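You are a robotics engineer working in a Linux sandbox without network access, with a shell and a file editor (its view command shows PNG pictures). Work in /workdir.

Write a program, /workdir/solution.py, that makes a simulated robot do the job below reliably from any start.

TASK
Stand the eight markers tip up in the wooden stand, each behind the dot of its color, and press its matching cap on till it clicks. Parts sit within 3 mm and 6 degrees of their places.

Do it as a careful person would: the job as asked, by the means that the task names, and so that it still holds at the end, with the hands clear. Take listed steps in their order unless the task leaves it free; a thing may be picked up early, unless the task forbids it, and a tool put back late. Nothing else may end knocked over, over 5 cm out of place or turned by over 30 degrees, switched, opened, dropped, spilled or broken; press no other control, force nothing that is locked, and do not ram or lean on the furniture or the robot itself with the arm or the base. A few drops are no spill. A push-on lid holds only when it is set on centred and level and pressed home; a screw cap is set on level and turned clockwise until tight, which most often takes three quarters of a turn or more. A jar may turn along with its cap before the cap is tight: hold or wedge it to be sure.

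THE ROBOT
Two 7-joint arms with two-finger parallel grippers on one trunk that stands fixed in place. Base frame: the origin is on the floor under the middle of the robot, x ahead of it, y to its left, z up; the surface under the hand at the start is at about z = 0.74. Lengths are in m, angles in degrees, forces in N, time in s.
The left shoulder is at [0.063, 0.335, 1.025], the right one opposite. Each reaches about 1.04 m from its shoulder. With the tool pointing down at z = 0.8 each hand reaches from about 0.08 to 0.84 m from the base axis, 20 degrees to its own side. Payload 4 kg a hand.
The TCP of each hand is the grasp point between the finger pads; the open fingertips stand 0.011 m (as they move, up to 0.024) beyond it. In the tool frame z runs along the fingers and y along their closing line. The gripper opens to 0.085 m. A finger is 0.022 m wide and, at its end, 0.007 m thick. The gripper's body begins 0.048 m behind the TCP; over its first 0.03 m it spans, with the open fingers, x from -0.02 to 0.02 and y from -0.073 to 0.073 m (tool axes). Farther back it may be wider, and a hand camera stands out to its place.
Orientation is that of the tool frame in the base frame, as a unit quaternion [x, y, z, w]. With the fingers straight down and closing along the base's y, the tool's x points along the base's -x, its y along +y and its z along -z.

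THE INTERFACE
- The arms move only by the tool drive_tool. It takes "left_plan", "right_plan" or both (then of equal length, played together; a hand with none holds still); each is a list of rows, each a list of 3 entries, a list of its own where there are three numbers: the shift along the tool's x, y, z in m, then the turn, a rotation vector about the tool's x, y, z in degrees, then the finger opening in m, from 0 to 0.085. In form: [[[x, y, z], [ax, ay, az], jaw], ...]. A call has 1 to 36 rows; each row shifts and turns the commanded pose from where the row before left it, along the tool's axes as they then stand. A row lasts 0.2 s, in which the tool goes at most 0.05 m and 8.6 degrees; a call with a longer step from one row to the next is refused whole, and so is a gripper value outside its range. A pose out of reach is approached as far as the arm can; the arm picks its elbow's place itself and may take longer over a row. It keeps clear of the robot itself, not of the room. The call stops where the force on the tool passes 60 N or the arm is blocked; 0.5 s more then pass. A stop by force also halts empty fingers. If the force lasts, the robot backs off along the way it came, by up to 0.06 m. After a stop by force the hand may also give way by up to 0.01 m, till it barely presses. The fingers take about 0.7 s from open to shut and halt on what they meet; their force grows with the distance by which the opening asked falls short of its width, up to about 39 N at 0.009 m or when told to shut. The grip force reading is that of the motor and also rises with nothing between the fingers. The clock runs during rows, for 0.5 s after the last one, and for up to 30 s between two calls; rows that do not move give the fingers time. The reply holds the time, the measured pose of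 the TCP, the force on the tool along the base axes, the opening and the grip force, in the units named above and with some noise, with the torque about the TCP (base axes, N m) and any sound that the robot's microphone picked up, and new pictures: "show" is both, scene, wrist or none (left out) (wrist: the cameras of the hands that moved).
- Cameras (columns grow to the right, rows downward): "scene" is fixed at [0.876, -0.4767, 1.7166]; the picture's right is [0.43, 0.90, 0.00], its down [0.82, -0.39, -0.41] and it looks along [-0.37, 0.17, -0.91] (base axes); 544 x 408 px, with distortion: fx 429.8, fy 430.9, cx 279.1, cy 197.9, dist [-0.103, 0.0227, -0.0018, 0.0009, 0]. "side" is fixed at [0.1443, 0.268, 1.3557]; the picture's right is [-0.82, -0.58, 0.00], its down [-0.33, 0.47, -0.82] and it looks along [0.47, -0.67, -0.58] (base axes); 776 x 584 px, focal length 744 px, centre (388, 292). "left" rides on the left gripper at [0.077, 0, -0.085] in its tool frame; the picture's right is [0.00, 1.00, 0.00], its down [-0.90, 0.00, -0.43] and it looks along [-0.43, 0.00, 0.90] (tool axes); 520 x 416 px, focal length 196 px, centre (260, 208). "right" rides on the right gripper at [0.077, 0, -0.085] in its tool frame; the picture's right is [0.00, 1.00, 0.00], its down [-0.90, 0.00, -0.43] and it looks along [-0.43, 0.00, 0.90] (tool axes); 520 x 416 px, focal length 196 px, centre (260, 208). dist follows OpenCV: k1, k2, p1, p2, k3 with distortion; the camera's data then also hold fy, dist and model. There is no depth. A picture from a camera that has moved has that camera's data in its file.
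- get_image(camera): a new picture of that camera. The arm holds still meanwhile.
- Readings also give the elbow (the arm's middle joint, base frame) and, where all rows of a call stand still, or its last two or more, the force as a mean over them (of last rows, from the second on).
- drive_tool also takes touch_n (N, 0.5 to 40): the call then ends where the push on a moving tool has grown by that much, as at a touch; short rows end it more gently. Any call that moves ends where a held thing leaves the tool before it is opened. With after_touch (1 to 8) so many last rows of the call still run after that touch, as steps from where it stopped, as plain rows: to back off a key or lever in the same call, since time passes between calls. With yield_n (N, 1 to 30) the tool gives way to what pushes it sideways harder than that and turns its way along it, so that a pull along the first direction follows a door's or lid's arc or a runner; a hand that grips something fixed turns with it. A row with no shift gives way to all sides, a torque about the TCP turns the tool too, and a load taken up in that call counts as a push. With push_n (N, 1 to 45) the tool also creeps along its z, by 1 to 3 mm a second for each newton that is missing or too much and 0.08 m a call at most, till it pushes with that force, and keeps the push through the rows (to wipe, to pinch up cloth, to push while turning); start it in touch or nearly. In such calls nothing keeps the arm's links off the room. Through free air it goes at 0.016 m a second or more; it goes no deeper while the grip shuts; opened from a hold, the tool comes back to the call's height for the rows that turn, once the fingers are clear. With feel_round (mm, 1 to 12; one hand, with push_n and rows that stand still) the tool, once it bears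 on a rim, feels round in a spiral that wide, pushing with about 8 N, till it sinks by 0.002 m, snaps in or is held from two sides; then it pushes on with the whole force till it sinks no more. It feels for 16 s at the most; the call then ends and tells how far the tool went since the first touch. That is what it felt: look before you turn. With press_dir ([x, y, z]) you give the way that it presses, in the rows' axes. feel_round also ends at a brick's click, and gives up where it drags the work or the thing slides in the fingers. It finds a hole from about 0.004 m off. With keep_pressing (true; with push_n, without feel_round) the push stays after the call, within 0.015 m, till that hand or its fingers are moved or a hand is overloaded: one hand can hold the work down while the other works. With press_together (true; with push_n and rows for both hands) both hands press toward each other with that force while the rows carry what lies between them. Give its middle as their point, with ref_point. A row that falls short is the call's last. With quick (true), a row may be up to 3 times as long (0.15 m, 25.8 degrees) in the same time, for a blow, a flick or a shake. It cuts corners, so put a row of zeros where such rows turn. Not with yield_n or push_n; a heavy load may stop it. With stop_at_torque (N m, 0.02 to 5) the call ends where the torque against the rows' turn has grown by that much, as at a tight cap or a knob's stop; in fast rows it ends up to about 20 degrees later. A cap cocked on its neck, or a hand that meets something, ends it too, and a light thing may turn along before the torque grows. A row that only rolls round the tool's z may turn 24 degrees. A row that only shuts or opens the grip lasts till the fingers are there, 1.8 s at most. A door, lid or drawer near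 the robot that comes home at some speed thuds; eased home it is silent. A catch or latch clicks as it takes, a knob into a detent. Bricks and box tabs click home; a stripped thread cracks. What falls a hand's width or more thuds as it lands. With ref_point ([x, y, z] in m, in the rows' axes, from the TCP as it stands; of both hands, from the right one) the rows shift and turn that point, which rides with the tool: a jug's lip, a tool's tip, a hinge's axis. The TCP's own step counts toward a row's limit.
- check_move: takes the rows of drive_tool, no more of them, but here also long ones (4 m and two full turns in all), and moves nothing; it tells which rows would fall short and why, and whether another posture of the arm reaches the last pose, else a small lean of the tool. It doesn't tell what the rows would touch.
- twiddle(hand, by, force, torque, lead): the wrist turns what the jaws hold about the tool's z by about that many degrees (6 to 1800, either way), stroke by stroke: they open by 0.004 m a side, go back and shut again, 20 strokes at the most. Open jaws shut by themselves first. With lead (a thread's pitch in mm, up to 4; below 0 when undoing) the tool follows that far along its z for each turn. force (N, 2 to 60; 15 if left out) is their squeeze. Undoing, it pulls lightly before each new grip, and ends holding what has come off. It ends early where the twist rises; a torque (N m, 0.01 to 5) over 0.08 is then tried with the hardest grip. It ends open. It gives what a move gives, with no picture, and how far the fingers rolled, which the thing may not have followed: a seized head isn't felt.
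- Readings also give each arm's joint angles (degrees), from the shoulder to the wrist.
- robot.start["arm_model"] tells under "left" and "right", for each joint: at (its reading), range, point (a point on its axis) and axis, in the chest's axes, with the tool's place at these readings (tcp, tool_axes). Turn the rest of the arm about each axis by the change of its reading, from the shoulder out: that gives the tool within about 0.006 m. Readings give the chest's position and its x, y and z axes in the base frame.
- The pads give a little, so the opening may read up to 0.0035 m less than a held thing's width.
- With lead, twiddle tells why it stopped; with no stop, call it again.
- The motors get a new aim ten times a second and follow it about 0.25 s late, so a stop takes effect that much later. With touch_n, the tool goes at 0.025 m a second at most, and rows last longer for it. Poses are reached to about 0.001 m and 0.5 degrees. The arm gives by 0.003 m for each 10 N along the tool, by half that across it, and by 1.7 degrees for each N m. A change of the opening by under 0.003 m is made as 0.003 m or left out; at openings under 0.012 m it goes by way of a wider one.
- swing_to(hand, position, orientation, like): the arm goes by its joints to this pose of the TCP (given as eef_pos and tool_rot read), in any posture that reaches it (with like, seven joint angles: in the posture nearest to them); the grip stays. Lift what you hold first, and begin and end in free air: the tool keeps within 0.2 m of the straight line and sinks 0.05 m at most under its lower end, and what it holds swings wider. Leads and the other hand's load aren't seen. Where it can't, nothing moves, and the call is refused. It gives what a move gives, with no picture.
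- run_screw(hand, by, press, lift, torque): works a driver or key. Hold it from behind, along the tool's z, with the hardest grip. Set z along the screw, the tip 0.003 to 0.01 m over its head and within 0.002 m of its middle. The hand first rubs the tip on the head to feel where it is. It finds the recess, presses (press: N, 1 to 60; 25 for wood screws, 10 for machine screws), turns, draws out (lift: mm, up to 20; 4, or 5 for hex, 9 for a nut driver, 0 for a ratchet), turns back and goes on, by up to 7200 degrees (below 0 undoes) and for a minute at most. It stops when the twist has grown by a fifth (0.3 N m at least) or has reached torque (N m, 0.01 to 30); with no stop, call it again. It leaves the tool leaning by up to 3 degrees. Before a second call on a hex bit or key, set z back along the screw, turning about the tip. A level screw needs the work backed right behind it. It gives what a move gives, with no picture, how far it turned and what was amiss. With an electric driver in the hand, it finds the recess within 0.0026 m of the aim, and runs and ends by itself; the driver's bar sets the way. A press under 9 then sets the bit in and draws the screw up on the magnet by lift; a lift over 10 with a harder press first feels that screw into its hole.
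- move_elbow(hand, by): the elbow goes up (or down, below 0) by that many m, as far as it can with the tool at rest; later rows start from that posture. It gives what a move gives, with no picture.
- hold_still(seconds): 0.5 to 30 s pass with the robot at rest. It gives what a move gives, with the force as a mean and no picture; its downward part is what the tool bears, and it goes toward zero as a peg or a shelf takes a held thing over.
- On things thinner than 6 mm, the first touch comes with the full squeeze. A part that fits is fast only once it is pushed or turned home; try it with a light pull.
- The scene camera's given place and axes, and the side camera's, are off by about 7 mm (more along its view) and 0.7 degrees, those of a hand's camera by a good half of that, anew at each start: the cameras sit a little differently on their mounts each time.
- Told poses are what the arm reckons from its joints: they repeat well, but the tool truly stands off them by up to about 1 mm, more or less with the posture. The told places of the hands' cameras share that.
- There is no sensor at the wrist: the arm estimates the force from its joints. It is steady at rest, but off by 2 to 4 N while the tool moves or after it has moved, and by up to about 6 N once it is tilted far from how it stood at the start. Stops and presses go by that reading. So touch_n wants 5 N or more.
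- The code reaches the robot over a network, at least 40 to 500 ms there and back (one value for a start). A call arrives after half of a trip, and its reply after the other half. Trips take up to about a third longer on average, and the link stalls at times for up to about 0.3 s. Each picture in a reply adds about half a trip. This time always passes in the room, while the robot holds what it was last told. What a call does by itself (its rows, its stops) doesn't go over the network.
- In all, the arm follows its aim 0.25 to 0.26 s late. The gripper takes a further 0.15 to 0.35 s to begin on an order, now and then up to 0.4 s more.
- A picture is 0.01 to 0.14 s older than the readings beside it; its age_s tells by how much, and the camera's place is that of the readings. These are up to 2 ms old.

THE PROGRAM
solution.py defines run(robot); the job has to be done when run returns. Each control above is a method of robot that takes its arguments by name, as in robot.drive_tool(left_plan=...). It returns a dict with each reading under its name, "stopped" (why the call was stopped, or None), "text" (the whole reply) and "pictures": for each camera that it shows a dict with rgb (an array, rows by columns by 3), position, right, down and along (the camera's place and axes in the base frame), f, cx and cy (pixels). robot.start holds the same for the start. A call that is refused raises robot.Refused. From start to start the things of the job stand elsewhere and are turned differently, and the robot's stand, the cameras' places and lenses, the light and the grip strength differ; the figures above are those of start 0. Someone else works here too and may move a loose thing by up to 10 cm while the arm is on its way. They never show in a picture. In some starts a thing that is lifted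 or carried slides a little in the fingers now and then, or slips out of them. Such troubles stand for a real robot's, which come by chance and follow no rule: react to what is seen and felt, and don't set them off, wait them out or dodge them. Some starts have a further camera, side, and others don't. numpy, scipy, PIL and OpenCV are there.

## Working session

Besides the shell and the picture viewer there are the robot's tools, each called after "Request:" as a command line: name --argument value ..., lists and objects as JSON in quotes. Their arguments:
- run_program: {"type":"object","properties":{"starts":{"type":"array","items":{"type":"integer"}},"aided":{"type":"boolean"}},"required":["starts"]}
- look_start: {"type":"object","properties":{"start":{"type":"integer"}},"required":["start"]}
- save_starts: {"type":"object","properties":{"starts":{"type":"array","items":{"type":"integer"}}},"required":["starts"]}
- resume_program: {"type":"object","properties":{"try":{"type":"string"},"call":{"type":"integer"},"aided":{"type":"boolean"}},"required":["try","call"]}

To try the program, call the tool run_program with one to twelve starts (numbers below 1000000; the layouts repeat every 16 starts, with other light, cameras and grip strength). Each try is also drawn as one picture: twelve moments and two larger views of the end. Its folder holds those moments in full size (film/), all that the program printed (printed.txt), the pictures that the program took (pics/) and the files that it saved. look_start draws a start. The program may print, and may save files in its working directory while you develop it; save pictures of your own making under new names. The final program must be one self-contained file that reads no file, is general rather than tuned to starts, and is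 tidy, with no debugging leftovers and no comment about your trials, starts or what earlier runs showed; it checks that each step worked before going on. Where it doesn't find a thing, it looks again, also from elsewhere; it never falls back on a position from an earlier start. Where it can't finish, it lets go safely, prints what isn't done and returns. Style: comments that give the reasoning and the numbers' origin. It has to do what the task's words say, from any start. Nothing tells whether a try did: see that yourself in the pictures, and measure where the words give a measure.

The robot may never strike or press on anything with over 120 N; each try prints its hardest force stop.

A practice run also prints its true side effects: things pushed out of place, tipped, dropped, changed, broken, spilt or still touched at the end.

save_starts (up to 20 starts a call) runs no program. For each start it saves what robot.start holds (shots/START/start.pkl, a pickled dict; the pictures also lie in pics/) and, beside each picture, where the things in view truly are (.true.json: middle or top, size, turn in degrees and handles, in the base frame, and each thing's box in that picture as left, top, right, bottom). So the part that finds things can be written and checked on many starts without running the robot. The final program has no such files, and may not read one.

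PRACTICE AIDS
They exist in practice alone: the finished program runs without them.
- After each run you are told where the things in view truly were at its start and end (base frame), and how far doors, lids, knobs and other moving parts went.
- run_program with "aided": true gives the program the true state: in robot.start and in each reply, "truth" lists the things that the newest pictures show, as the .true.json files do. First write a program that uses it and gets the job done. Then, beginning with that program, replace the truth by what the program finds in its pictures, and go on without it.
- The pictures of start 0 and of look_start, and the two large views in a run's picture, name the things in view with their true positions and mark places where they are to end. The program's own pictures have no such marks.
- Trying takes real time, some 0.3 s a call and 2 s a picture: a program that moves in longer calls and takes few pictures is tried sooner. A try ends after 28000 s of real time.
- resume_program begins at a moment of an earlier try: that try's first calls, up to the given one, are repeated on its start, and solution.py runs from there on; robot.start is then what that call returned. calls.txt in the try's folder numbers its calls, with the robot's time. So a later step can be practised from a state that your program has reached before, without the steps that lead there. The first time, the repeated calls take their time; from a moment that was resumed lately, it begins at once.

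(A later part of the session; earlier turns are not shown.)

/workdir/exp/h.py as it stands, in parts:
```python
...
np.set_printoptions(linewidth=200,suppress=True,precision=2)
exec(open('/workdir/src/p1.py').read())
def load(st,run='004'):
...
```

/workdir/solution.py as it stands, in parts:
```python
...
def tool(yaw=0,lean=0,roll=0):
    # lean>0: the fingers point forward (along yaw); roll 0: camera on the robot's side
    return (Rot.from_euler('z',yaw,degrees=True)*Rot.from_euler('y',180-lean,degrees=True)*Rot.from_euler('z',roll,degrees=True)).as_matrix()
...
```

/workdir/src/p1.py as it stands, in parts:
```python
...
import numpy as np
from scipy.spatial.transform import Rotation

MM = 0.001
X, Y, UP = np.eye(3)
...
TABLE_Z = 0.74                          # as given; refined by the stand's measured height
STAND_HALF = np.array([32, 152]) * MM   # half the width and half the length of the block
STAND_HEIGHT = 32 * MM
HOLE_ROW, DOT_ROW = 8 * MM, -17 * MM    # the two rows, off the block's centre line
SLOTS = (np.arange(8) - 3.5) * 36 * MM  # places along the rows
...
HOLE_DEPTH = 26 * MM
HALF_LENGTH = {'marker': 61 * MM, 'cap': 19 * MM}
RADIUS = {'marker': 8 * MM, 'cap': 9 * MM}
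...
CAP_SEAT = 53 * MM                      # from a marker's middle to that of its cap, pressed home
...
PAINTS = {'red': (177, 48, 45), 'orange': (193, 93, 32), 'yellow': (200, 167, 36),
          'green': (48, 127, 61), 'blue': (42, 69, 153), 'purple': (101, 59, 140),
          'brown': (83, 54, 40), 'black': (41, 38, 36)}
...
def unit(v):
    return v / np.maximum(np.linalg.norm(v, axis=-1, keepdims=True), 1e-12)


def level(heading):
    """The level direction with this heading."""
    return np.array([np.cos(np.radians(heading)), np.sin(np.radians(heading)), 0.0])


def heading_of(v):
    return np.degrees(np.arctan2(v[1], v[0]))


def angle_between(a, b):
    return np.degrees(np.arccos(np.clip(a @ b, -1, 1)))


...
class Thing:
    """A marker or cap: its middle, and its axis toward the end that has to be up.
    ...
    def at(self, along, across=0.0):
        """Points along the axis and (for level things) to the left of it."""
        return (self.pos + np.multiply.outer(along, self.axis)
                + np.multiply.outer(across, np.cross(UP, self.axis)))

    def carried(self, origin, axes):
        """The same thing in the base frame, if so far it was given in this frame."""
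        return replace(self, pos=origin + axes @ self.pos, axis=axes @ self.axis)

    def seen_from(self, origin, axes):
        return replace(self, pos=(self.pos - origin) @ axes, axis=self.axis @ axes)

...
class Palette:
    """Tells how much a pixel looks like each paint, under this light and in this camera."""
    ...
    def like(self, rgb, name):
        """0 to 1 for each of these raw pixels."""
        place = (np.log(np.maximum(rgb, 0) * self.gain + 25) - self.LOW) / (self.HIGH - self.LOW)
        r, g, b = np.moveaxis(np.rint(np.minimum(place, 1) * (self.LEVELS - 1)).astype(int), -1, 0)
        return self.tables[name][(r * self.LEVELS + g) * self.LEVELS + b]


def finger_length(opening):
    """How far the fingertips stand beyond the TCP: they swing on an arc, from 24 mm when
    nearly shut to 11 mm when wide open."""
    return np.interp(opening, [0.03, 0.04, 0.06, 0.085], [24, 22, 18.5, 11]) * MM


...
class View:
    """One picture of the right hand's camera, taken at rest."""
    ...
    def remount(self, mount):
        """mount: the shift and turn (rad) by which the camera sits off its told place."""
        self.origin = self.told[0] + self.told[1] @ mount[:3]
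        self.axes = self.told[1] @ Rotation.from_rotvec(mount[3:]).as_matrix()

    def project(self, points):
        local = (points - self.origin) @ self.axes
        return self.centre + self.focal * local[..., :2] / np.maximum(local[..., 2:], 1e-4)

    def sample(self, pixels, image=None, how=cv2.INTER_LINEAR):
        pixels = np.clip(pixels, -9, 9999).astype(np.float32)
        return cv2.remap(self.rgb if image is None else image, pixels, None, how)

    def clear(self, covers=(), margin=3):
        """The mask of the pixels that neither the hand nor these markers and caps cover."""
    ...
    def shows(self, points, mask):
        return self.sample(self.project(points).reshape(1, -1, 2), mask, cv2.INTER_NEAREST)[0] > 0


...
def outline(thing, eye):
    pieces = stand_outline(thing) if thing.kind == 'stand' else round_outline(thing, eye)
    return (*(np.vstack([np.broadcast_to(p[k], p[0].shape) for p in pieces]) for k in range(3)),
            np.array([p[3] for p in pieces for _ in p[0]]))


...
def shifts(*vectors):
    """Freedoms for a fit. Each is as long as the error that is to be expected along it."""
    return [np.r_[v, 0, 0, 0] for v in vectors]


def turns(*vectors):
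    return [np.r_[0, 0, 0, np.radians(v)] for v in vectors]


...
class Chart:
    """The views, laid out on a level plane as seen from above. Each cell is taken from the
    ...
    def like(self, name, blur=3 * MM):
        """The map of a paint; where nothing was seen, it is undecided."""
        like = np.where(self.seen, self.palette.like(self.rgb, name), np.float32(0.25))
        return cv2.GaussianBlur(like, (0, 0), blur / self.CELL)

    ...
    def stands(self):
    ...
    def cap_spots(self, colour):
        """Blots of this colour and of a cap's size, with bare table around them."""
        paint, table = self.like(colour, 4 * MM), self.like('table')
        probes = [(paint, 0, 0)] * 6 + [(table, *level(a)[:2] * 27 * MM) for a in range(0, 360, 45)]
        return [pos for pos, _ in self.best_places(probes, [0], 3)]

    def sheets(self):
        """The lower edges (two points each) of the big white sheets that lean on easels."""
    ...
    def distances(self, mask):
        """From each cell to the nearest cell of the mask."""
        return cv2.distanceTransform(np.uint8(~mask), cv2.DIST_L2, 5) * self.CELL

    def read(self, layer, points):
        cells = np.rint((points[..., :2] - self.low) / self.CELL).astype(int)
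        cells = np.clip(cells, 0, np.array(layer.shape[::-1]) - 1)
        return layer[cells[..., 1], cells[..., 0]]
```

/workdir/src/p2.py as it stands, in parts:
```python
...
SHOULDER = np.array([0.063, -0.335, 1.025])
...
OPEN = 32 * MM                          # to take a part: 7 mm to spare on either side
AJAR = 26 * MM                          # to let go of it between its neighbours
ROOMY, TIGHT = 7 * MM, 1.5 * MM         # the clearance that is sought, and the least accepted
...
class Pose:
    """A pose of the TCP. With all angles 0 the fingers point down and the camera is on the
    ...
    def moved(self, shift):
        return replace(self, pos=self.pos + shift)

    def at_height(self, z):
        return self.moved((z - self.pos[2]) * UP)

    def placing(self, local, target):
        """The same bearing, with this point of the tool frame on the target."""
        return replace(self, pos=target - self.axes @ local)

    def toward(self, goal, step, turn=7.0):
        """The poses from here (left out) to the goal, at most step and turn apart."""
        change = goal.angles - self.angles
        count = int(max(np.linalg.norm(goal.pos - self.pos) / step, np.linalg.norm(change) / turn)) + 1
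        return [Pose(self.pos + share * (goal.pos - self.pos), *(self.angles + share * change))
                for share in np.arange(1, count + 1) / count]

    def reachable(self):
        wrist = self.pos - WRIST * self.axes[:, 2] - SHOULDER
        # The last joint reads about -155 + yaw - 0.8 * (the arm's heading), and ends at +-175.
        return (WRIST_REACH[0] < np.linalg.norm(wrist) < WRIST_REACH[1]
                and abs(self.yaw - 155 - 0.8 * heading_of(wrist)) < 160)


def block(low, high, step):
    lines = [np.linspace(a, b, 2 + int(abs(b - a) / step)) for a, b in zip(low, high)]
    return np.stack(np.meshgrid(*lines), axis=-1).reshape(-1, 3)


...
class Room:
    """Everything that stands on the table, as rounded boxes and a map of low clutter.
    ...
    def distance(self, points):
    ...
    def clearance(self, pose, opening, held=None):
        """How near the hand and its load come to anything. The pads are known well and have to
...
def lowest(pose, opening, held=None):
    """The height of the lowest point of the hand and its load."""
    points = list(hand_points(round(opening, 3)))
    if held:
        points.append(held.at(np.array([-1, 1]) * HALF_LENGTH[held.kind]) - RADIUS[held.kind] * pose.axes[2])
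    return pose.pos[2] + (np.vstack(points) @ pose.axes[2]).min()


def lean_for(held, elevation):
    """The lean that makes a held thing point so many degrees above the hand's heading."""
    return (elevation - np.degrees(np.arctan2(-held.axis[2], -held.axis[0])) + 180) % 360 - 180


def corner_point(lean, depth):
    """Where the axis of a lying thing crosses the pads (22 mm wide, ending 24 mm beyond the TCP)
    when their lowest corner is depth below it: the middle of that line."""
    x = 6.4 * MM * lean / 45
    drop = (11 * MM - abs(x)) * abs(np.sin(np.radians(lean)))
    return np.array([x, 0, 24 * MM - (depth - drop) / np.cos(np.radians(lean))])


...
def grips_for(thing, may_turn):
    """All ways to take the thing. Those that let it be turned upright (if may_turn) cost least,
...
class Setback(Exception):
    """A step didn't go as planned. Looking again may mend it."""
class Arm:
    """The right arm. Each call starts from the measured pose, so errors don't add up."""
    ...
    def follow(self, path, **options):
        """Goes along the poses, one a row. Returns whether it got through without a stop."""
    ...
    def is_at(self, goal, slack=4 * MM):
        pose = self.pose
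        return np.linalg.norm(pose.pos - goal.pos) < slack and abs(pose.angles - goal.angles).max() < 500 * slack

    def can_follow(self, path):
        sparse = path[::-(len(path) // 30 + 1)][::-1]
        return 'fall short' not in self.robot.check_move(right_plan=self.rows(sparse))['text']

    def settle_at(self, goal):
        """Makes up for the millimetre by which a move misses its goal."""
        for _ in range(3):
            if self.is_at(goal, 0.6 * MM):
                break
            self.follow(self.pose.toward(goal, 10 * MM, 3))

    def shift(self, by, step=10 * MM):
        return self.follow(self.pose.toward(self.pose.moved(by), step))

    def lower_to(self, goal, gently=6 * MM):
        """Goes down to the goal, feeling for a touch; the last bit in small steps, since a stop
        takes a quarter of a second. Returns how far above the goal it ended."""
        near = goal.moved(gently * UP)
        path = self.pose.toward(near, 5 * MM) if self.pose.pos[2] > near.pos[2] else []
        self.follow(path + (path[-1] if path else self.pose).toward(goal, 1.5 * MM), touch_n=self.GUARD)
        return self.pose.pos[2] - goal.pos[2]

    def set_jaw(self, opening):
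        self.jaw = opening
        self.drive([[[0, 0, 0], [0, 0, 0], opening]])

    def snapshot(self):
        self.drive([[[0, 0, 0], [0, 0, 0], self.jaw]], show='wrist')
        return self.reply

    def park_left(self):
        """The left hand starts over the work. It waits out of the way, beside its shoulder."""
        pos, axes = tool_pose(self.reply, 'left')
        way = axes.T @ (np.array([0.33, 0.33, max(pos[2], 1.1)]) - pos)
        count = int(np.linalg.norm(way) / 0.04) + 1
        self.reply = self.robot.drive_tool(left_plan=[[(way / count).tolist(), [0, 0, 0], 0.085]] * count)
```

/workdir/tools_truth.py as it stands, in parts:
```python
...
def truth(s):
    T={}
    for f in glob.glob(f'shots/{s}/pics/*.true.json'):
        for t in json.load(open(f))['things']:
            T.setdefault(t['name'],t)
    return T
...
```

```bash
cd /workdir; cat > src/p3.py <<'E'


# ---------------------------------------------------------------- what is where
AREA = (0.15, -0.95), (0.98, 0.20)      # the part of the table that the right arm can look at
GOOD = 0.55                             # a true fit confirms 0.7 to 0.95 of its outline, a false one under 0.5
ON_TABLE = shifts(10 * MM * X, 10 * MM * Y)


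def best_of(things):
    best = max(things, key=lambda thing: thing.quality, default=None)
    return best if best and best.quality > GOOD else None


class Scene:
    """What the robot knows of the table. Parts go by the key (kind, colour)."""

    def __init__(self, palette):
        self.palette = palette
        self.table = TABLE_Z
        self.stand = None
        self.slots = {}                 # colour: its place along the stand, as the dots tell
        self.loose = {}                 # key: the part as it was last seen
        self.placed = set()             # keys of the parts that are in their places
        self.sheets = []
        self.chart = self.to_clutter = self.to_anything = None

    def seat(self, kind, colour):
        """The part as it will be in its place."""
        rise = HALF_LENGTH['marker'] - HOLE_DEPTH + (CAP_SEAT if kind == 'cap' else 0)
        return Thing(kind, colour, self.stand.at(HOLE_ROW, self.slots[colour]) + rise * UP, UP)

    def standing(self, but=None):
        return [self.seat(*key) for key in self.placed if key[1] != but]

    def room(self, but=None, more=()):
        """The obstacles, without the part that the hand is meant to touch."""
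        things = [self.seat(*key) for key in self.placed if key != but]
        things += [thing for key, thing in self.loose.items() if key != but]
        # The map can't tell a rack from the parts on it; those are taken from its level top.
        raised = but in self.loose and self.loose[but].lying and self.loose[but].pos[2] > self.table + 14 * MM
        clutter = None if raised or not self.chart else lambda points: self.chart.read(self.to_clutter, points)
        return Room(self.table, things + list(more) + [self.stand] * bool(self.stand), self.sheets, clutter)

    # -- the stand
    def fit_stand(self, stand, views, covers, **options):
        markers = [replace(self, stand=stand).seat(*key) for key in ()]
        freedoms = ON_TABLE + turns(3 * UP) + shifts((1 if self.slots else 8) * MM * UP)
        if self.slots:
            stand = replace(stand, pos=np.r_[stand.pos[:2], self.table + STAND_HEIGHT])
        known, self.stand = self.stand, stand
        covers = covers + self.standing()
        self.stand = known
        stand = fit(stand, views, self.palette, freedoms, covers, **options)
        if self.slots:      # the rows look alike when shifted by a place; the dots' colours don't
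            match = [self.dot_likeness(stand, slot, views, covers)[colour] for colour, slot in self.slots.items()]
            if not np.isnan(match).all() and np.nanmean(match) < 0.3:
                return replace(stand, quality=0.0)
        return stand

    def dot_likeness(self, stand, slot, views, covers=()):
        points = stand.at(DOT_ROW, slot) + 3 * MM * np.array([0 * X, X, Y, -X, -Y])
        pixels = np.vstack([view.sample(view.project(points)[None])[0][view.shows(points, view.clear(covers))]
                            for view in views])
        return {colour: self.palette.like(pixels, colour).mean() if len(pixels) else np.nan for colour in PAINTS}

    def find_stand(self, views, covers=()):
        """Looks where the stand was, and then everywhere. Returns it, or None."""
        covers = list(covers)
        stand = self.stand and best_of([self.fit_stand(self.stand, views, covers)])
        if not stand:
            chart = Chart(views, self.palette, self.table + STAND_HEIGHT, AREA, covers, 3 if self.slots else 14)
            stand = best_of([self.fit_stand(guess, views, covers) for guess in chart.stands()])
        return stand

    def read_dots(self, views):
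        likeness = [list(self.dot_likeness(self.stand, slot, views).values()) for slot in SLOTS]
        places, colours = linear_sum_assignment(np.nan_to_num(likeness), maximize=True)
        self.slots = {list(PAINTS)[c]: SLOTS[p] for p, c in zip(places, colours)}

    # -- markers and caps
    def fit_loose(self, thing, views, covers):
        if not thing.lying:
            # A single picture can't tell a standing thing's height from its distance.
            freedoms = ON_TABLE + shifts(10 * MM * UP) * (thing.kind == 'marker')
        elif thing.kind == 'cap':
            freedoms = ON_TABLE + turns(30 * UP)
        else:
            freedoms = ON_TABLE + shifts(10 * MM * UP) + turns(10 * UP, 2 * np.cross(UP, thing.axis))
        thing = fit(thing, views, self.palette, freedoms, covers)
        rest = self.table + RADIUS[thing.kind]
        if thing.kind == 'marker' and thing.lying and thing.pos[2] < rest + 4 * MM:
            # It lies on the bare table, whose height is known better than a picture can tell.
            flat = replace(thing, pos=np.r_[thing.pos[:2], rest], axis=level(heading_of(thing.axis)))
            return best_of([fit(flat, views, self.palette, ON_TABLE + turns(5 * UP), covers, reach=4)]) or thing
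        return thing

    def cap_guesses(self, colour, pos, floor):
        lying = np.r_[pos[:2], floor + RADIUS['cap']]
        guesses = [Thing('cap', colour, lying, level(heading)) for heading in range(0, 180, 45)]
        if floor == self.table and not self.on_stand(pos):      # from above, a dot looks like a cap
            guesses.append(Thing('cap', colour, np.r_[pos[:2], floor + HALF_LENGTH['cap']], UP))
        return guesses

    def on_stand(self, pos):
        offset = pos - self.stand.pos
        return all(np.abs([offset @ self.stand.axis, offset @ np.cross(UP, self.stand.axis)]) < STAND_HALF)

    def guesses(self, key, chart):
        """Batches of poses to try for a part: the usual ones, then those it may have fallen into."""
        kind, colour = key
        if kind == 'cap':
            spots = chart.cap_spots(colour)
            yield [guess for pos in spots for guess in self.cap_guesses(colour, pos, self.table)]
            yield [guess for pos in spots for height in (8 * MM, 20 * MM, STAND_HEIGHT)
                   for guess in self.cap_guesses(colour, pos, self.table + height)]
        else:
            yield chart.markers(colour)
            yield [replace(self.seat(kind, other), colour=colour) for other in self.slots
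                   if (kind, other) not in self.placed]

    def find(self, key, views, covers=(), chart=None):
        """Looks where the part was, and then everywhere. Returns it, or None."""
        covers = list(covers) + self.standing()
        last = self.loose.get(key)
        if last:
            again = [last] + (self.cap_guesses(key[1], last.pos, self.table) if key[0] == 'cap' else [])
            fits = [self.fit_loose(guess, views, covers) for guess in again]
            found = fits[0] if fits[0].quality > 0.7 else best_of(fits)
            if found and (key[0] == 'cap' or found.quality > min(0.65, last.quality - 0.1)):
                return found
        chart = chart or Chart(views, self.palette, self.table + 18 * MM, AREA, covers)
        for batch in self.guesses(key, chart):
            found = best_of([self.fit_loose(guess, views, covers) for guess in batch])
            if found:
                return found
        return None

    def end_brightness(self, cap, view):
        """The middle of the end that faces the camera, over the cap's side next to it.
        The bore is far darker than a closed end."""
        way = np.sign((view.origin - cap.pos) @ cap.axis)
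        front = unit(np.cross(cap.axis, np.cross(view.origin - cap.pos, cap.axis)) + 1e-9)
        side = np.cross(cap.axis, front)
        face = cap.at(way * HALF_LENGTH['cap']) + 1.5 * MM * np.array([0 * X, front, -front, side, -side])
        wall = cap.at(way * np.linspace(0, 14, 5) * MM) + 8 * MM * front
        face, wall = (view.sample(view.project(points)[None]).max(-1).mean() for points in (face, wall))
        return face / wall

    def is_seated(self, key, views):
        """Whether the pictures show the part upright in its place, within 3 mm."""
        seat = self.seat(*key)
        freedoms = shifts(0.7 * MM * X, 0.7 * MM * Y, 8 * MM * UP) + turns(1.5 * X, 1.5 * Y)
        seen = fit(seat, views, self.palette, freedoms, self.standing(but=key[1]))
        return seen.quality > 0.4 and np.linalg.norm(seen.pos - seat.pos) < 3 * MM

    def read_table(self, views, covers, wanted):
        """Takes stock: the easels, the clutter, the bare table and the wanted parts."""
        chart = Chart(views, self.palette, self.table + 18 * MM, AREA, covers + self.standing())
        for key in wanted:
            found = self.find(key, views, covers, chart)
            self.loose.pop(key, None)
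            if found:
                self.loose[key] = found
        flat = Chart(views, self.palette, self.table, AREA, covers + self.standing())
        self.sheets = flat.sheets() or self.sheets
        taken = chart.like('table', 2 * MM) < 0.4
        self.chart, self.to_anything = chart, chart.distances(taken)
        # Clutter is what is wider than any part (30 mm), apart from the stand.
        wide = cv2.morphologyEx(np.uint8(taken & chart.seen), cv2.MORPH_OPEN, np.ones((15, 15), np.uint8)) > 0
        offset = (chart.points - self.stand.pos) @ np.transpose([self.stand.axis, np.cross(UP, self.stand.axis)])
        wide &= (np.abs(offset) > STAND_HALF + 12 * MM).any(-1)
        for start, end in self.sheets:
            wide &= (chart.points - start) @ np.cross(UP, unit(end - start)) < -15 * MM
        self.to_clutter = chart.distances(wide)
E
python3 - <<'E'
s=open('/workdir/src/p3.py').read()
s=s.replace('''    def seat(self, kind, colour):
        """The part as it will be in its place."""
        rise = HALF_LENGTH['marker'] - HOLE_DEPTH + (CAP_SEAT if kind == 'cap' else 0)
        return Thing(kind, colour, self.stand.at(HOLE_ROW, self.slots[colour]) + rise * UP, UP)
''','''    def seat(self, kind, colour, stand=None):
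        """The part as it will be in its place."""
        rise = HALF_LENGTH['marker'] - HOLE_DEPTH + (CAP_SEAT if kind == 'cap' else 0)
        return Thing(kind, colour, (stand or self.stand).at(HOLE_ROW, self.slots[colour]) + rise * UP, UP)
''')
s=s.replace('''        markers = [replace(self, stand=stand).seat(*key) for key in ()]
''','')
s=s.replace('''        known, self.stand = self.stand, stand
        covers = covers + self.standing()
        self.stand = known
''','''        covers = covers + [self.seat(*key, stand) for key in self.placed]
''')
open('/workdir/src/p3.py','w').write(s)
s=open('/workdir/src/p1.py').read()
s=s.replace("from scipy.spatial","from scipy.optimize import linear_sum_assignment\nfrom scipy.spatial")
open('/workdir/src/p1.py','w').write(s)
E
cat > src/p4.py <<'E'


# ---------------------------------------------------------------- the job
CAMERA = np.array([0.077, 0, -0.085])   # its place in the tool frame
SURVEYS = (0.55, 0.40, 0.66)            # the x of the lines along which the table is looked over
HOVER = 55 * MM                         # over a grip: the part is in full view between the fingers
ENTRY = 27 * MM                         # how far a marker goes into its hole, and a cap over the tip
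MOST_LEAN = {'marker': 60, 'cap': 36}   # of the hand, when it sets a part in its place


class Missing(Exception):
    """Something wasn't found, from any of the places to look from."""


class Job:
    def __init__(self, robot):
        self.robot, self.arm = robot, Arm(robot)
        self.scene = Scene(None)
        self.mount = np.zeros(6)
        self.held = None                # the part in the fingers, in the tool frame
        self.oriented = set()           # lying caps whose mouth end is known
        self.clicked = set()            # caps that were heard to click
        self.setbacks = 0               # in the present step
        self.dice = np.random.default_rng(0)

    # -- getting about
    def overhead(self, pose):
        """The pose, raised so that hand and load pass over all that may stand on the table:
        caps (38 mm) or, later, capped markers (139 mm)."""
        floor = self.scene.table + (152 if self.scene.placed else 55) * MM
        return pose.moved(max(0, floor - lowest(pose, OPEN, self.held)) * UP)

    def route(self, goal):
        """Up, across as low as is safe, and down."""
        start, room = self.arm.pose, self.scene.room()
        across = [start] + start.toward(goal, 25 * MM, 12)
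        z = max(start.pos[2], goal.pos[2])
        if np.linalg.norm((goal.pos - start.pos)[:2]) > 0.08:   # things may have been moved meanwhile
            z = max(z, *(self.overhead(pose).pos[2] for pose in across))
        if np.linalg.norm((goal.pos - start.pos)[:2]) > 5 * MM or abs(goal.angles - start.angles).max() > 5:
            while z < 1.15 and any(room.clearance(p.at_height(z), OPEN, self.held) < 10 * MM for p in across):
                z += 15 * MM
        up, over = start.at_height(z), goal.at_height(z)
        # A still row at each corner keeps the arm, which lags, from cutting it.
        return start.toward(up, 25 * MM) + [up] + up.toward(over, 40 * MM) + [over] + over.toward(goal, 25 * MM)

    def go(self, goal):
        for _ in range(2):
            through = self.arm.follow(self.route(goal))
            self.check_hold()
            if not through:
                raise Setback(self.arm.reply['stopped'])
            if self.arm.is_at(goal):
                return
        raise Setback('the arm fell short')

    def check_hold(self):
        if self.held and not self.arm.holding:
            lost, self.held = self.held, None
            self.arm.jaw = OPEN
            raise Setback(f'the {lost.colour} {lost.kind} slipped out')

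    def rank(self, options, room, opening):
        """options: (cost, poses, choice). Returns the best few that are within reach and clear, with
        a charge for each millimetre of clearance they lack. Setbacks shuffle the costs a bit."""
        options = [(cost + self.dice.random() * max(0, self.setbacks - 1), *rest) for cost, *rest in options]
        ranked = []
        for cost, poses, choice in sorted(options, key=lambda option: option[0]):
            if len(ranked) >= 4 and cost >= ranked[3][0]:
                break
            if all(pose.reachable() and self.overhead(pose).reachable() for pose in poses):
                gap = min(room.clearance(pose, opening) for pose in poses)
                if gap >= TIGHT:
                    ranked.append((cost + max(0, ROOMY - gap) / MM, poses, choice))
                    ranked.sort(key=lambda option: option[0])
        return ranked

    def choose(self, options, room, opening=OPEN):
        """The best choice whose first pose the arm says it can go to."""
        for _, poses, choice in self.rank(options, room, opening):
            if self.arm.can_follow(self.route(poses[0])):
                return choice
        raise Setback('no room for the hand')

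    def hovers(self, goal, low):
        """The heights over the goal to look from: from afar, first from above everything."""
        high = self.overhead(goal).pos[2] - goal.pos[2]
        far = np.linalg.norm((goal.pos - self.arm.pose.pos)[:2]) > 0.08
        return [high, low] if far and high > low + 20 * MM else [low]

    # -- looking
    def load(self):
        pose = self.arm.pose
        return [self.held.carried(pose.pos, pose.axes)] if self.held else []

    def picture(self):
        view = View(self.arm.snapshot(), self.mount)
        self.check_hold()
        return view

    def picture_of(self, target, yaw, lean, off, distance):
        """Takes a picture with the target so many degrees off the fingers' direction."""
        room = self.scene.room()
        ray = np.array([-np.sin(np.radians(off)), 0, np.cos(np.radians(off))])
        for extra in np.arange(0, 0.2, 0.01):
            pose = Pose(target, yaw, lean).placing(CAMERA + (distance + extra) * ray, target)
            if room.clearance(pose, OPEN) > 15 * MM and lowest(pose, OPEN) > self.scene.table + 45 * MM:
                break
        self.go(pose)
        return self.picture()

    def look(self):
        """Takes a picture and, if it shows the stand well, makes sure that this is still there."""
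        view, scene = self.picture(), self.scene
        if self.held:
            self.check_grip(view)
        points = outline(scene.stand, view.origin)[0]
        rays = view.origin - points
        well_seen = (unit(rays)[:, 2] > 0.35) & (np.linalg.norm(rays, axis=1) < 0.33)
        if np.mean(well_seen & view.shows(points, view.clear(self.load() + scene.standing()))) > 0.2:
            last, found = scene.stand, scene.find_stand([view], self.load())
            if not found:
                self.survey_until(lambda: True)
                raise Setback('the stand was out of sight')
            scene.stand = found
            if np.linalg.norm(found.at(0, SLOTS) - last.at(0, SLOTS), axis=1).max() > 6 * MM:
                raise Setback('the stand has moved')
        return view

    def check_grip(self, view):
        """Measures how the part sits in the fingers. It can only slide and turn between the pads."""
        x, y, z = view.tool[1].T
        freedoms = shifts(3 * MM * x, 0.7 * MM * y, 3 * MM * z) + turns(4 * y)
        seen = fit(self.held.carried(*view.tool), [view], self.scene.palette, freedoms, reach=16)
        if seen.quality > 0.3:
            self.held = seen.seen_from(*view.tool)

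    def sweep(self, x):
        """Pictures of the table with the camera's wide side along x; they overlap by a marker's length."""
        ys = sorted(np.linspace(-0.70, 0.04, 5), reverse=self.arm.pose.pos[1] > SHOULDER[1])
        views = []
        for y in ys:
            pose = Pose(np.array([x, y, 1.0]), 90)
            while not pose.reachable():
                pose = pose.moved(10 * MM * unit(np.array([0.5, SHOULDER[1], 1.0]) - pose.pos))
            self.go(pose)
            views.append(self.picture())
        return views

    def wanted(self):
        keys = [(kind, colour) for kind in ('marker', 'cap') for colour in PAINTS]
        return [key for key in keys if key not in self.scene.placed
                and not (self.held and key == (self.held.kind, self.held.colour))]

    def survey_until(self, satisfied):
        """Looks the table over, if need be from several lines."""
        scene = self.scene
        for x in SURVEYS:
            views = self.sweep(x)
            stand = scene.find_stand(views, self.load())
            if stand:
                scene.stand = stand
                scene.read_table(views, self.load(), self.wanted())
                self.oriented.clear()
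                if satisfied():
                    return
        raise Missing('it is nowhere to be seen' if stand else 'the stand is nowhere to be seen')

    def whereabouts(self, key):
        if key not in self.scene.loose:
            self.survey_until(lambda: key in self.scene.loose)
        return self.scene.loose[key]

    def confirm(self, key):
        """Sights a loose part afresh. If it isn't as it was, the plan has to be made anew."""
        view, scene = self.look(), self.scene
        last, seen = scene.loose[key], scene.find(key, [view])
        if not seen:
            del scene.loose[key]
            raise Setback('it is gone')
        if seen.kind == 'cap' and seen.lying:
            seen.axis = seen.axis * (1 if seen.axis @ last.axis >= 0 else -1)
        elif seen.kind == 'cap':
            seen.axis = UP * (1 if scene.end_brightness(seen, view) > 0.7 else -1)
        scene.loose[key] = seen
        if np.linalg.norm(seen.pos - last.pos) > 8 * MM or angle_between(seen.axis, last.axis) > 12:
            if np.linalg.norm(seen.pos - last.pos) > 30 * MM or angle_between(seen.axis, last.axis) > 40:
                self.oriented.discard(key)
            raise Setback('it is not as it was')
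        return seen

    def prepare(self):
        """Finds the stand, learns from it how the camera sits on the hand, and takes stock."""
        scene = self.scene
        self.arm.park_left()
        self.arm.jaw = OPEN
        for x in SURVEYS * 2:
            views = self.sweep(x)
            scene.palette = scene.palette or Palette([view.rgb for view in views])
            scene.stand = scene.find_stand(views)
            if not scene.stand:
                continue
            scene.sheets = Chart(views, scene.palette, scene.table, AREA, margin=14).sheets()
            # The camera's error turns with the hand and the stand doesn't, which tells them apart.
            close = [self.picture_of(scene.stand.pos + dy * Y, yaw, lean, 15, 0.16) for yaw, lean, dy in
                     ((180, -10, 0), (90, -25, 0), (90, 0, 0), (45, 35, 0), (0, 0, -0.06), (0, 0, 0.05))]
            mount, stand = np.zeros(6), scene.stand
            for reach in (16, 4):
                stand = scene.fit_stand(stand, close, [], reach=reach, mount=mount)
            if all(scene.fit_stand(stand, [view], [], reach=2).quality > 0.7 for view in close):
                self.mount, scene.stand, scene.table = mount, stand, stand.pos[2] - STAND_HEIGHT
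                scene.read_dots(close)
                for view in views:
                    view.remount(mount)
                scene.read_table(views, [], self.wanted())
                return
        raise Missing('the stand is nowhere to be seen')

    # -- taking and putting down
    def grip_options(self, thing):
        may_turn = thing.kind == 'marker' or ('cap', thing.colour) in self.oriented
        options = []
        for grip in grips_for(thing, may_turn):
            pose = grip.pose(thing)
            poses = [pose, replace(pose.moved(0.08 * UP), lean=45)] if grip.lean == -45 else [pose]
            options.append((grip.cost + (abs(pose.yaw - self.arm.yaw) + abs(pose.yaw - 90)) / 200, poses, grip))
        return options

    def find_mouth(self, key):
        """Looks at both ends of a lying cap from 40 degrees; the darker one is the mouth."""
        scene, ends = self.scene, []
        cap = scene.loose[key]
        yaw = heading_of(cap.axis) % 180
        for lean, off in ((20, 20), (-35, -5)):
            view = self.picture_of(cap.pos, yaw, lean, off, 0.2)
            seen = scene.find(key, [view])
            if not seen or np.linalg.norm(seen.pos - cap.pos) > 15 * MM or not seen.lying:
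                del scene.loose[key]
                raise Setback('it is not as it was')
            ends.append(scene.end_brightness(seen, view))
        closed_end = level(yaw) * (1 if ends[1] > ends[0] else -1)
        scene.loose[key] = replace(seen, axis=seen.axis * np.sign(seen.axis @ closed_end))
        self.oriented.add(key)

    def take(self, key):
        scene, arm = self.scene, self.arm
        thing, room = self.whereabouts(key), scene.room(but=key)
        if thing.kind == 'cap' and thing.lying and key not in self.oriented and room.distance(thing.pos[None]) > 0.06:
            self.find_mouth(key)
            thing = scene.loose[key]
        grip = self.choose(self.grip_options(thing), room)
        for height in self.hovers(grip.pose(thing), HOVER):
            self.go(grip.pose(thing).moved(height * UP))
            thing = self.confirm(key)
        goal = grip.pose(thing)
        arm.settle_at(goal.moved(30 * MM * UP))
        if arm.lower_to(goal) > 3 * MM:
            raise Setback('the hand touched something')
        arm.set_jaw(0)
        del scene.loose[key]
        if not arm.holding:
            arm.set_jaw(OPEN)
            raise Setback('the fingers shut on nothing')
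        held = thing.seen_from(arm.pose.pos, arm.pose.axes)
        self.held = replace(held, pos=held.pos * [1, 0, 1], axis=unit(held.axis * [1, 0, 1]))   # the pads centre it
        arm.shift(30 * MM * UP)
        self.check_hold()

    def resting(self, spot, yaw, elevation):
        """The pose that sets the held part on the table, pointing this way."""
        held = self.held
        height = RADIUS[held.kind] if elevation % 180 == 0 else HALF_LENGTH[held.kind]
        pose = Pose(spot, yaw, lean_for(held, elevation)).placing(held.pos, np.r_[spot[:2], self.scene.table + height])
        return pose.moved(max(0, self.scene.table + 1 * MM - lowest(pose, OPEN)) * UP)

    def put_down(self):
        """Sets the held part on bare table between the robot and the stand: a cap on its mouth if
        the hand can lean that far, anything else lying along y, where the hand has room to turn it."""
        scene, arm, held = self.scene, self.arm, self.held
        elevations = ([90] if held.kind == 'cap' else []) + [0, 180, -90, 90]
        elevation = next(e for e in elevations if abs(lean_for(held, e)) <= 55)
        parking = elevation == 90
        home = np.array([scene.stand.pos[0] - 0.17, -0.62 if parking else -0.40, scene.table])
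        room, options = scene.room(), []
        for spot in block((0.30, -0.74, scene.table), (0.52, -0.10, scene.table), 20 * MM)[::2]:
            bare = min(scene.chart.read(scene.to_anything, spot), room.distance(spot[None]))
            if bare < (45 if parking else 70) * MM:
                continue
            cost = 20 * np.linalg.norm(spot - home) + 50 * max(0, (0.07 if parking else 0.11) - bare)
            for yaw in (0, 45, 90, 135) if parking else (90 + elevation % 360 // 180 * 180,):
                poses = [self.resting(spot, yaw, elevation)]
                if not parking:         # and the poses that will turn it
                    poses += [Pose(spot, 90, lean).placing(corner_point(-45, 0), spot + 25 * MM * UP) for lean in (-45, 45)]
                options.append((cost + abs(yaw - arm.yaw) / 200, poses, (spot, yaw, elevation)))
        plan = self.choose(options, room)
        self.go(self.resting(*plan).moved(HOVER * UP))
        self.look()
        goal = self.resting(*plan)
        arm.settle_at(goal.moved(15 * MM * UP))
        gap = arm.lower_to(goal.moved(-1 * MM * UP))
        self.check_hold()
        if gap > 7 * MM:
            raise Setback('something is in the way')
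        scene.loose[held.kind, held.colour], = self.load()
        self.release(OPEN)

    def release(self, opening):
        self.arm.set_jaw(opening)
        self.held = None
        self.arm.shift(HOVER * UP)
        self.arm.jaw = OPEN

    # -- setting parts in their places
    def seating(self, yaw):
        """The pose that has the held part upright in its place."""
        held = self.held
        return Pose(held.pos, yaw, lean_for(held, 90)).placing(held.pos, self.scene.seat(held.kind, held.colour).pos)

    def lower_into_seat(self):
        scene, arm, held = self.scene, self.arm, self.held
        # At 60 degrees a leaning hand is over the holes that are still empty, and sees them well.
        options = [(abs(yaw - 60) / 60, [self.seating(yaw)], yaw) for yaw in range(-30, 346, 15)]
        yaw = self.choose(options, scene.room(but=('marker', held.colour)), AJAR)
        for height in self.hovers(self.seating(yaw), ENTRY + 10 * MM):
            self.go(self.seating(yaw).moved(height * UP))
            self.look()
        # The camera is least sure of distances, so a part that doesn't enter is tried nearer and farther.
        for forward, left in (0, 0), (1.5, 0), (-1.5, 0), (0, 1.5), (0, -1.5):
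            goal = self.seating(yaw).moved((forward * level(yaw) + left * level(yaw + 90)) * MM)
            arm.settle_at(goal.moved((ENTRY + 5 * MM) * UP))
            gap = arm.lower_to(goal.moved(-1.5 * MM * UP), gently=8 * MM)
            self.check_hold()
            if gap < 7 * MM:
                return
            arm.shift((ENTRY + 8 * MM - gap) * UP)
            self.look()
        raise Setback('it does not go in')

    def press(self, most):
        """Pushes down till the cap clicks, the force is reached or the fingers slide on it.
        The arm gives 0.3 mm for each newton, so a step adds about 8 N."""
        arm = self.arm
        for _ in range(int(most / 8) + 2):
            if arm.clicked or arm.push > most:
                break
            arm.shift(-2.5 * MM * UP, 1.3 * MM)
        arm.shift(max(arm.push, 0) * 0.3 * MM * UP)

    def press_with_fingertips(self, colour):
        """For a cap that takes more force than the grip passes on."""
        scene, arm = self.scene, self.arm
        top = scene.seat('cap', colour).at(HALF_LENGTH['cap'])
        goal = Pose(top, 90).placing(finger_length(0) * UP, top)
        self.go(goal.moved(HOVER * UP))
        self.look()
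        goal = goal.placing(finger_length(0) * UP, scene.seat('cap', colour).at(HALF_LENGTH['cap']))
        arm.set_jaw(0)
        arm.settle_at(goal.moved(15 * MM * UP))
        arm.clicked = False
        if arm.lower_to(goal.moved(-2 * MM * UP)) < 12 * MM:
            self.press(48)
        arm.shift(HOVER * UP)
        arm.jaw = OPEN
        if arm.clicked:
            self.clicked.add(colour)

    def set_in_place(self, key):
        scene, arm = self.scene, self.arm
        arm.clicked = False
        self.lower_into_seat()
        if key[0] == 'cap':
            self.press(30)
            if arm.clicked:
                self.clicked.add(key[1])
        self.release(AJAR)
        scene.placed.add(key)
        if not scene.is_seated(key, [self.look()]):
            self.inspect()

    def inspect(self):
        """Looks at the stand from the front and believes only what it sees there."""
        scene = self.scene
        views = []
        for dy in (-0.07, 0.07):
            self.picture_of(scene.stand.pos + dy * Y + 0.06 * UP, 0, 15, 17, 0.22)
            views.append(self.look())
        scene.placed = {key for key in scene.placed if scene.is_seated(key, views)}

    # -- the steps
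    def boxed_in(self, cap):
        """Whether the markers, once they stand, will leave the hand too little room at this cap."""
        scene = self.scene
        room = scene.room(but=('cap', cap.colour), more=[scene.seat('marker', colour) for colour in PAINTS])
        ranked = self.rank([(grip.cost, [grip.pose(cap)], grip) for grip in grips_for(cap, False)], room, OPEN)
        return not ranked or ranked[0][0] > 2.1

    def ready_cap(self, key):
        """One move toward having the cap on its mouth, where it can be taken later. True when so."""
        if not self.held:
            cap = self.whereabouts(key)
            if cap.axis[2] > 0.9 and not self.boxed_in(cap):
                return True
            self.take(key)
        self.put_down()
        return False

    def place(self, key):
        """One move toward having the part in its place. True when it is there."""
        if key in self.scene.placed:
            if key[0] == 'marker' or key[1] in self.clicked:
                return True
            self.press_with_fingertips(key[1])
        elif not self.held:
            self.take(key)
        elif abs(lean_for(self.held, 90)) <= MOST_LEAN[key[0]]:
            self.set_in_place(key)
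        else:
            self.put_down()
        return False

    def recover(self):
        """Gets the hand out of whatever it met. If trouble repeats, the table is looked over."""
        arm = self.arm
        arm.follow(arm.pose.toward(arm.pose.moved(max(0, self.scene.table + 0.06 - lowest(arm.pose, OPEN, self.held)) * UP), 10 * MM))
        if self.setbacks % 3 == 0:
            self.survey_until(lambda: True)

    def see_through(self, step, key):
        self.setbacks, troubled = 0, False
        for _ in range(24):
            try:
                if troubled:
                    troubled = False
                    self.recover()
                if step(key):
                    return
            except (Setback, self.robot.Refused) as setback:
                print(f'{key[1]} {key[0]}: {setback}')
                self.setbacks, troubled = self.setbacks + 1, True
                if self.setbacks > 8:
                    break
            except Missing as missing:
                print(f'{key[1]} {key[0]}: {missing}')
                break
        self.let_go()

    def let_go(self):
        """Frees the hand: properly if it can be, else just above the table."""
        for _ in range(3):
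            try:
                if self.held:
                    self.put_down()
                return
            except (Setback, Missing, self.robot.Refused):
                self.setbacks += 1

    def undone(self):
        left = [f'the {colour} {kind} is not in its place' for kind, colour in self.wanted()]
        return left + [f'the {colour} cap was not heard to click' for kind, colour in self.scene.placed
                       if kind == 'cap' and colour not in self.clicked]

    def work(self):
        scene = self.scene
        self.prepare()
        # Caps that lie, or stand too near the holes, are best seen to while the stand is empty.
        for colour in PAINTS:
            self.see_through(self.ready_cap, ('cap', colour))
        for _ in range(3):
            # From left to right: the leaning hand needs the room over the empty holes on its right.
            colours = sorted(PAINTS, key=lambda colour: -scene.seat('marker', colour).pos[1])
            for colour in colours:
                self.see_through(self.place, ('marker', colour))
            for colour in colours:
                if ('marker', colour) in scene.placed:
                    self.see_through(self.place, ('cap', colour))
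            self.see_through(lambda _: self.inspect() or True, ('stand', 'wooden'))
            if not self.undone():
                break


def run(robot):
    job = Job(robot)
    try:
        job.work()
    except (Setback, Missing, robot.Refused) as trouble:
        print(f'Giving up: {trouble}')
    job.let_go()
    job.arm.shift(max(0, 1.05 - job.arm.pose.pos[2]) * UP, 25 * MM)
    print('Not done: ' + '; '.join(job.undone()) if job.undone() else 'All eight markers stand, with their caps on.')
E
cat > src/dbg.py <<'E'


# ======================= development tail (never in the final file)
import pickle, time, traceback
np.set_printoptions(precision=4, suppress=True, linewidth=220)
_T = open('trace.txt', 'w'); _LOG = []; _J = [None]; _N = [0, 0]
def _t(*a): print(*a, file=_T, flush=True)
def _f(x):
    if isinstance(x, Thing): return f'<{x.colour} {x.kind} {np.round(x.pos*1e3,1)} {np.round(x.axis,3)} q{x.quality:.2f}>'
    if isinstance(x, Pose): return f'P({np.round(x.pos*1e3,1)} {np.round(x.angles,1)})'
    if isinstance(x, Grip): return f'G({x.yaw:.0f},{x.lean},{x.along*1e3:.0f})'
    if isinstance(x, (list, tuple)): return '[' + ','.join(_f(y) for y in x[:4]) + ']'
    if isinstance(x, (View, Room, Chart)): return type(x).__name__ + str(getattr(x, 'n', ''))
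    if isinstance(x, float): return f'{x:.4f}'
    return str(x)[:70]
class _Proxy:
    def __init__(s, r): s.r = r; s.start = r.start; s.Refused = r.Refused; s.truth = {t['name']: t for t in r.start.get('truth', [])}
    def __getattr__(s, name):
        def call(**kw):
            r = getattr(s.r, name)(**kw); _N[0] += 1
            for t in r.get('truth', []) or []: s.truth[t['name']] = t
            e = {k: v for k, v in r.items() if k != 'pictures'}
            e['pictures'] = {c: {**p, 'rgb': cv2.imencode('.png', p['rgb'])[1]} for c, p in (r.get('pictures') or {}).items()}
            _LOG.append((name, kw, e))
            heard = [l for l in r['text'].split('\n') if 'heard' in l]
            if name == 'check_move':
                if 'fall short' in r['text']: _t('      CHECK', r['text'][:200])
            elif r.get('stopped') or heard or kw.get('touch_n') or abs(np.array(r['right_contact_force'])).max() > 6:
                _t(f'      #{_N[0]} t{r["time_s"]}', r['right_eef_pos'], 'F', r['right_contact_force'], 'w', r['right_gripper_width'], (r.get('stopped') or '')[:90], *heard)
            return r
        return call
def _wrap(cls, name, after=None, args=True):
    fn = getattr(cls, name)
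    def w(self, *a, **k):
        if after is None: _t(f'{name} #{_N[0]}', *[_f(x) for x in a]); return fn(self, *a, **k)
        r = fn(self, *a, **k); _t(f'   {name}', *([_f(x) for x in a] if args else []), '->', _f(r), after(self, r, *a)); return r
    setattr(cls, name, w)
def _err(thing):
    if not thing: return ''
    t = _J[0].robot.truth.get({'marker': f'{thing.colour} marker', 'cap': f'{thing.colour} marker cap', 'stand': 'marker stand'}[thing.kind])
    return '' if not t else f'err {np.round((thing.pos - t["centre"] - (thing.kind == "stand") * .016 * UP) * 1e3, 1)} tilt {t["tilt"]}'
_vi = View.__init__
def _vinit(self, *a): _vi(self, *a); _N[1] += 1; self.n = _N[1]
View.__init__ = _vinit
for _n in 'take put_down set_in_place inspect press_with_fingertips find_mouth recover survey_until let_go'.split(): _wrap(Job, _n)
_wrap(Job, 'go', lambda j, r, g: f'J{np.round(j.arm.reply["right_joint angles"]).astype(int).tolist()} t{j.arm.reply["time_s"]}')
_wrap(Job, 'choose', lambda j, r, *a: '', False)
_wrap(Job, 'boxed_in', lambda *a: '')
_cg = Job.check_grip
def _check_grip(self, view):
    b = self.held; _cg(self, view); _t('   grip', _f(view), _f(b), '->', _f(self.held) if self.held is not b else 'KEPT', _err(self.load()[0]))
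Job.check_grip = _check_grip
_wrap(Scene, 'find', lambda s, r, *a: _err(r) + ' ' + _f(a[1]) + _f(a[0]), False)
_wrap(Scene, 'find_stand', lambda s, r, *a: _err(r) + ' ' + _f(a[0]), False)
_wrap(Scene, 'is_seated', lambda *a: _f(_LAST[0]))
_wrap(Scene, 'end_brightness', lambda *a: '', False)
_wrap(Scene, 'read_table', lambda s, *a: f'{s.sheets} table {s.table} mount {_J[0].mount} {list(s.slots)}', False)
_wrap(Arm, 'lower_to', lambda *a: '')
_fit = fit; _LAST = [None]
def fit(*a, **k): _LAST[0] = _fit(*a, **k); return _LAST[0]
_ji = Job.__init__
def _jinit(self, r): _ji(self, r); _J[0] = self
Job.__init__ = _jinit
_print = print
def print(*a, **k):
    _print(*a, **k)
    if 'file' not in k: _print('>>>', *a, file=_T, flush=True)
_run = run
def run(robot):
    t0 = time.time()
    try: _run(_Proxy(robot))
    except Exception: print(traceback.format_exc()[-1500:])
    finally:
        pickle.dump(_LOG, open('log.pkl', 'wb')); print('calls', _N, 'real', round(time.time() - t0), 'cpu', round(time.process_time()))
E
cat > build.sh <<'E'
#!/bin/sh
# build.sh [final]
cd /workdir; cat src/p1.py src/p2.py src/p3.py src/p4.py > src/all.py
if [ "$1" = final ]; then cp src/all.py solution.py; else cat src/all.py src/dbg.py $1 > solution.py; fi
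python3 -m py_compile solution.py && rm -rf __pycache__ && wc -l src/all.py
E
chmod +x build.sh; ./build.sh
```

```text
1378 src/all.py
```

Request:
run_program --starts '[0]' --aided true

```text
start 0: the program ran to its end; ended at 2867 s after 2153 calls; force stops 0; side effects: none; picture: runs/005_start0/film.png
truly, at the start (base frame, m): marker stand middle [0.585, -0.375, 0.756], turned -88.0 degrees; red marker middle [0.593, -0.108, 0.76], turned -90.0 degrees; orange marker middle [0.593, -0.611, 0.76], turned -90.0 degrees; yellow marker middle [0.593, -0.014, 0.76], turned -90.0 degrees; green marker middle [0.593, -0.155, 0.76], turned -90.0 degrees; blue marker middle [0.593, -0.658, 0.76], turned -90.0 degrees; purple marker middle [0.593, -0.061, 0.76], turned -90.0 degrees; brown marker middle [0.593, -0.705, 0.76], turned -90.0 degrees; black marker middle [0.593, -0.564, 0.76], turned -90.0 degrees; red marker cap middle [0.719, -0.404, 0.749], turned 23.0 degrees; orange marker cap middle [0.722, -0.226, 0.759], turned -78.0 degrees; yellow marker cap middle [0.711, -0.346, 0.759], turned -92.0 degrees; green marker cap middle [0.724, -0.511, 0.759], turned -72.0 degrees; blue marker cap middle [0.705, -0.308, 0.759], turned -109.0 degrees; purple marker cap middle [0.667, -0.492, 0.749], turned 142.0 degrees; brown marker cap middle [0.683, -0.242, 0.759], turned -108.0 degrees
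truly, at the end (base frame, m): marker stand middle [0.584, -0.378, 0.756], turned -89.0 degrees; red marker middle [0.589, -0.252, 0.807], turned -20.0 degrees; orange marker middle [0.59, -0.288, 0.807], turned -32.0 degrees; yellow marker middle [0.59, -0.324, 0.807], turned -34.0 degrees; green marker middle [0.591, -0.36, 0.807], turned -28.0 degrees; blue marker middle [0.592, -0.397, 0.807], turned -70.0 degrees; purple marker middle [0.593, -0.432, 0.807], turned -101.0 degrees; brown marker middle [0.594, -0.468, 0.807], turned -66.0 degrees; black marker middle [0.595, -0.504, 0.807], turned -63.0 degrees; red marker cap middle [0.589, -0.252, 0.86], turned -150.0 degrees; orange marker cap middle [0.59, -0.288, 0.86], turned -63.0 degrees; yellow marker cap middle [0.59, -0.324, 0.86], turned 162.0 degrees; green marker cap middle [0.591, -0.36, 0.86], turned -102.0 degrees; blue marker cap middle [0.592, -0.397, 0.86], turned -138.0 degrees; purple marker cap middle [0.593, -0.432, 0.86], turned -67.0 degrees; brown marker cap middle [0.594, -0.468, 0.86], turned -123.0 degrees

brown marker: no room for the hand
brown marker: no room for the hand
brown marker: no room for the hand
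brown marker: no room for the hand
brown marker: no room for the hand
brown marker: no room for the hand
brown marker: no room for the hand
brown marker: no room for the hand
black marker: no room for the hand
black marker: no room for the hand
black marker: no room for the hand
black marker: no room for the hand
black marker: no room for the hand
black marker: no room for the hand
black marker: no room for the hand
black marker: no room for the hand
black marker: no room for the hand
red cap: no room for the hand
red cap: no room for the hand
red cap: no room for the hand
red cap: no room for the hand
red cap: no room for the hand
red cap: no room for the hand
red cap: no room for the hand
red cap: no room for the hand
red cap: no room for the hand
orange cap: no room for the hand
orange cap: no room for the hand
orange cap: no room for the hand
orange cap: no room for the hand
orange cap: no room for the hand
orange cap: no room for the hand
orange cap: no room for the hand
orange cap: no room for the hand
orange cap: no room for the hand
yellow cap: no room for the hand
yellow cap: no room for the hand
yellow cap: no room for the hand
yellow cap: no room for the hand
yellow cap: no room for the hand
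yellow cap: no room for the hand
yellow marker: it is nowhere to be seen
purple marker: no room for the hand
purple marker: no room for the hand
purple marker: no room for the hand
purple marker: no room for the hand
purple marker: no room for the hand
purple marker: no room for the hand
purple marker: no room for the hand
purple marker: no room for the hand
purple marker: no room for the hand
orange cap: the stand was out of sight
orange cap: the stand was out of sight
orange cap: the stand was out of sight
blue cap: the stand was out of sight
red marker: it is nowhere to be seen
orange marker: it is nowhere to be seen
yellow marker: it is nowhere to be seen
green marker: it is nowhere to be seen
blue marker: it is nowhere to be seen
brown marker: it is nowhere to be seen
black marker: it is nowhere to be seen
Not done: the red marker is not in its place; the orange marker is not in its place; the yellow marker is not in its place; the green marker is not in its place; the blue marker is not in its place; the purple marker is not in its place; the brown marker is not in its place; the black marker is not in its place
calls [2153, 400] real 3342 cpu 390
```

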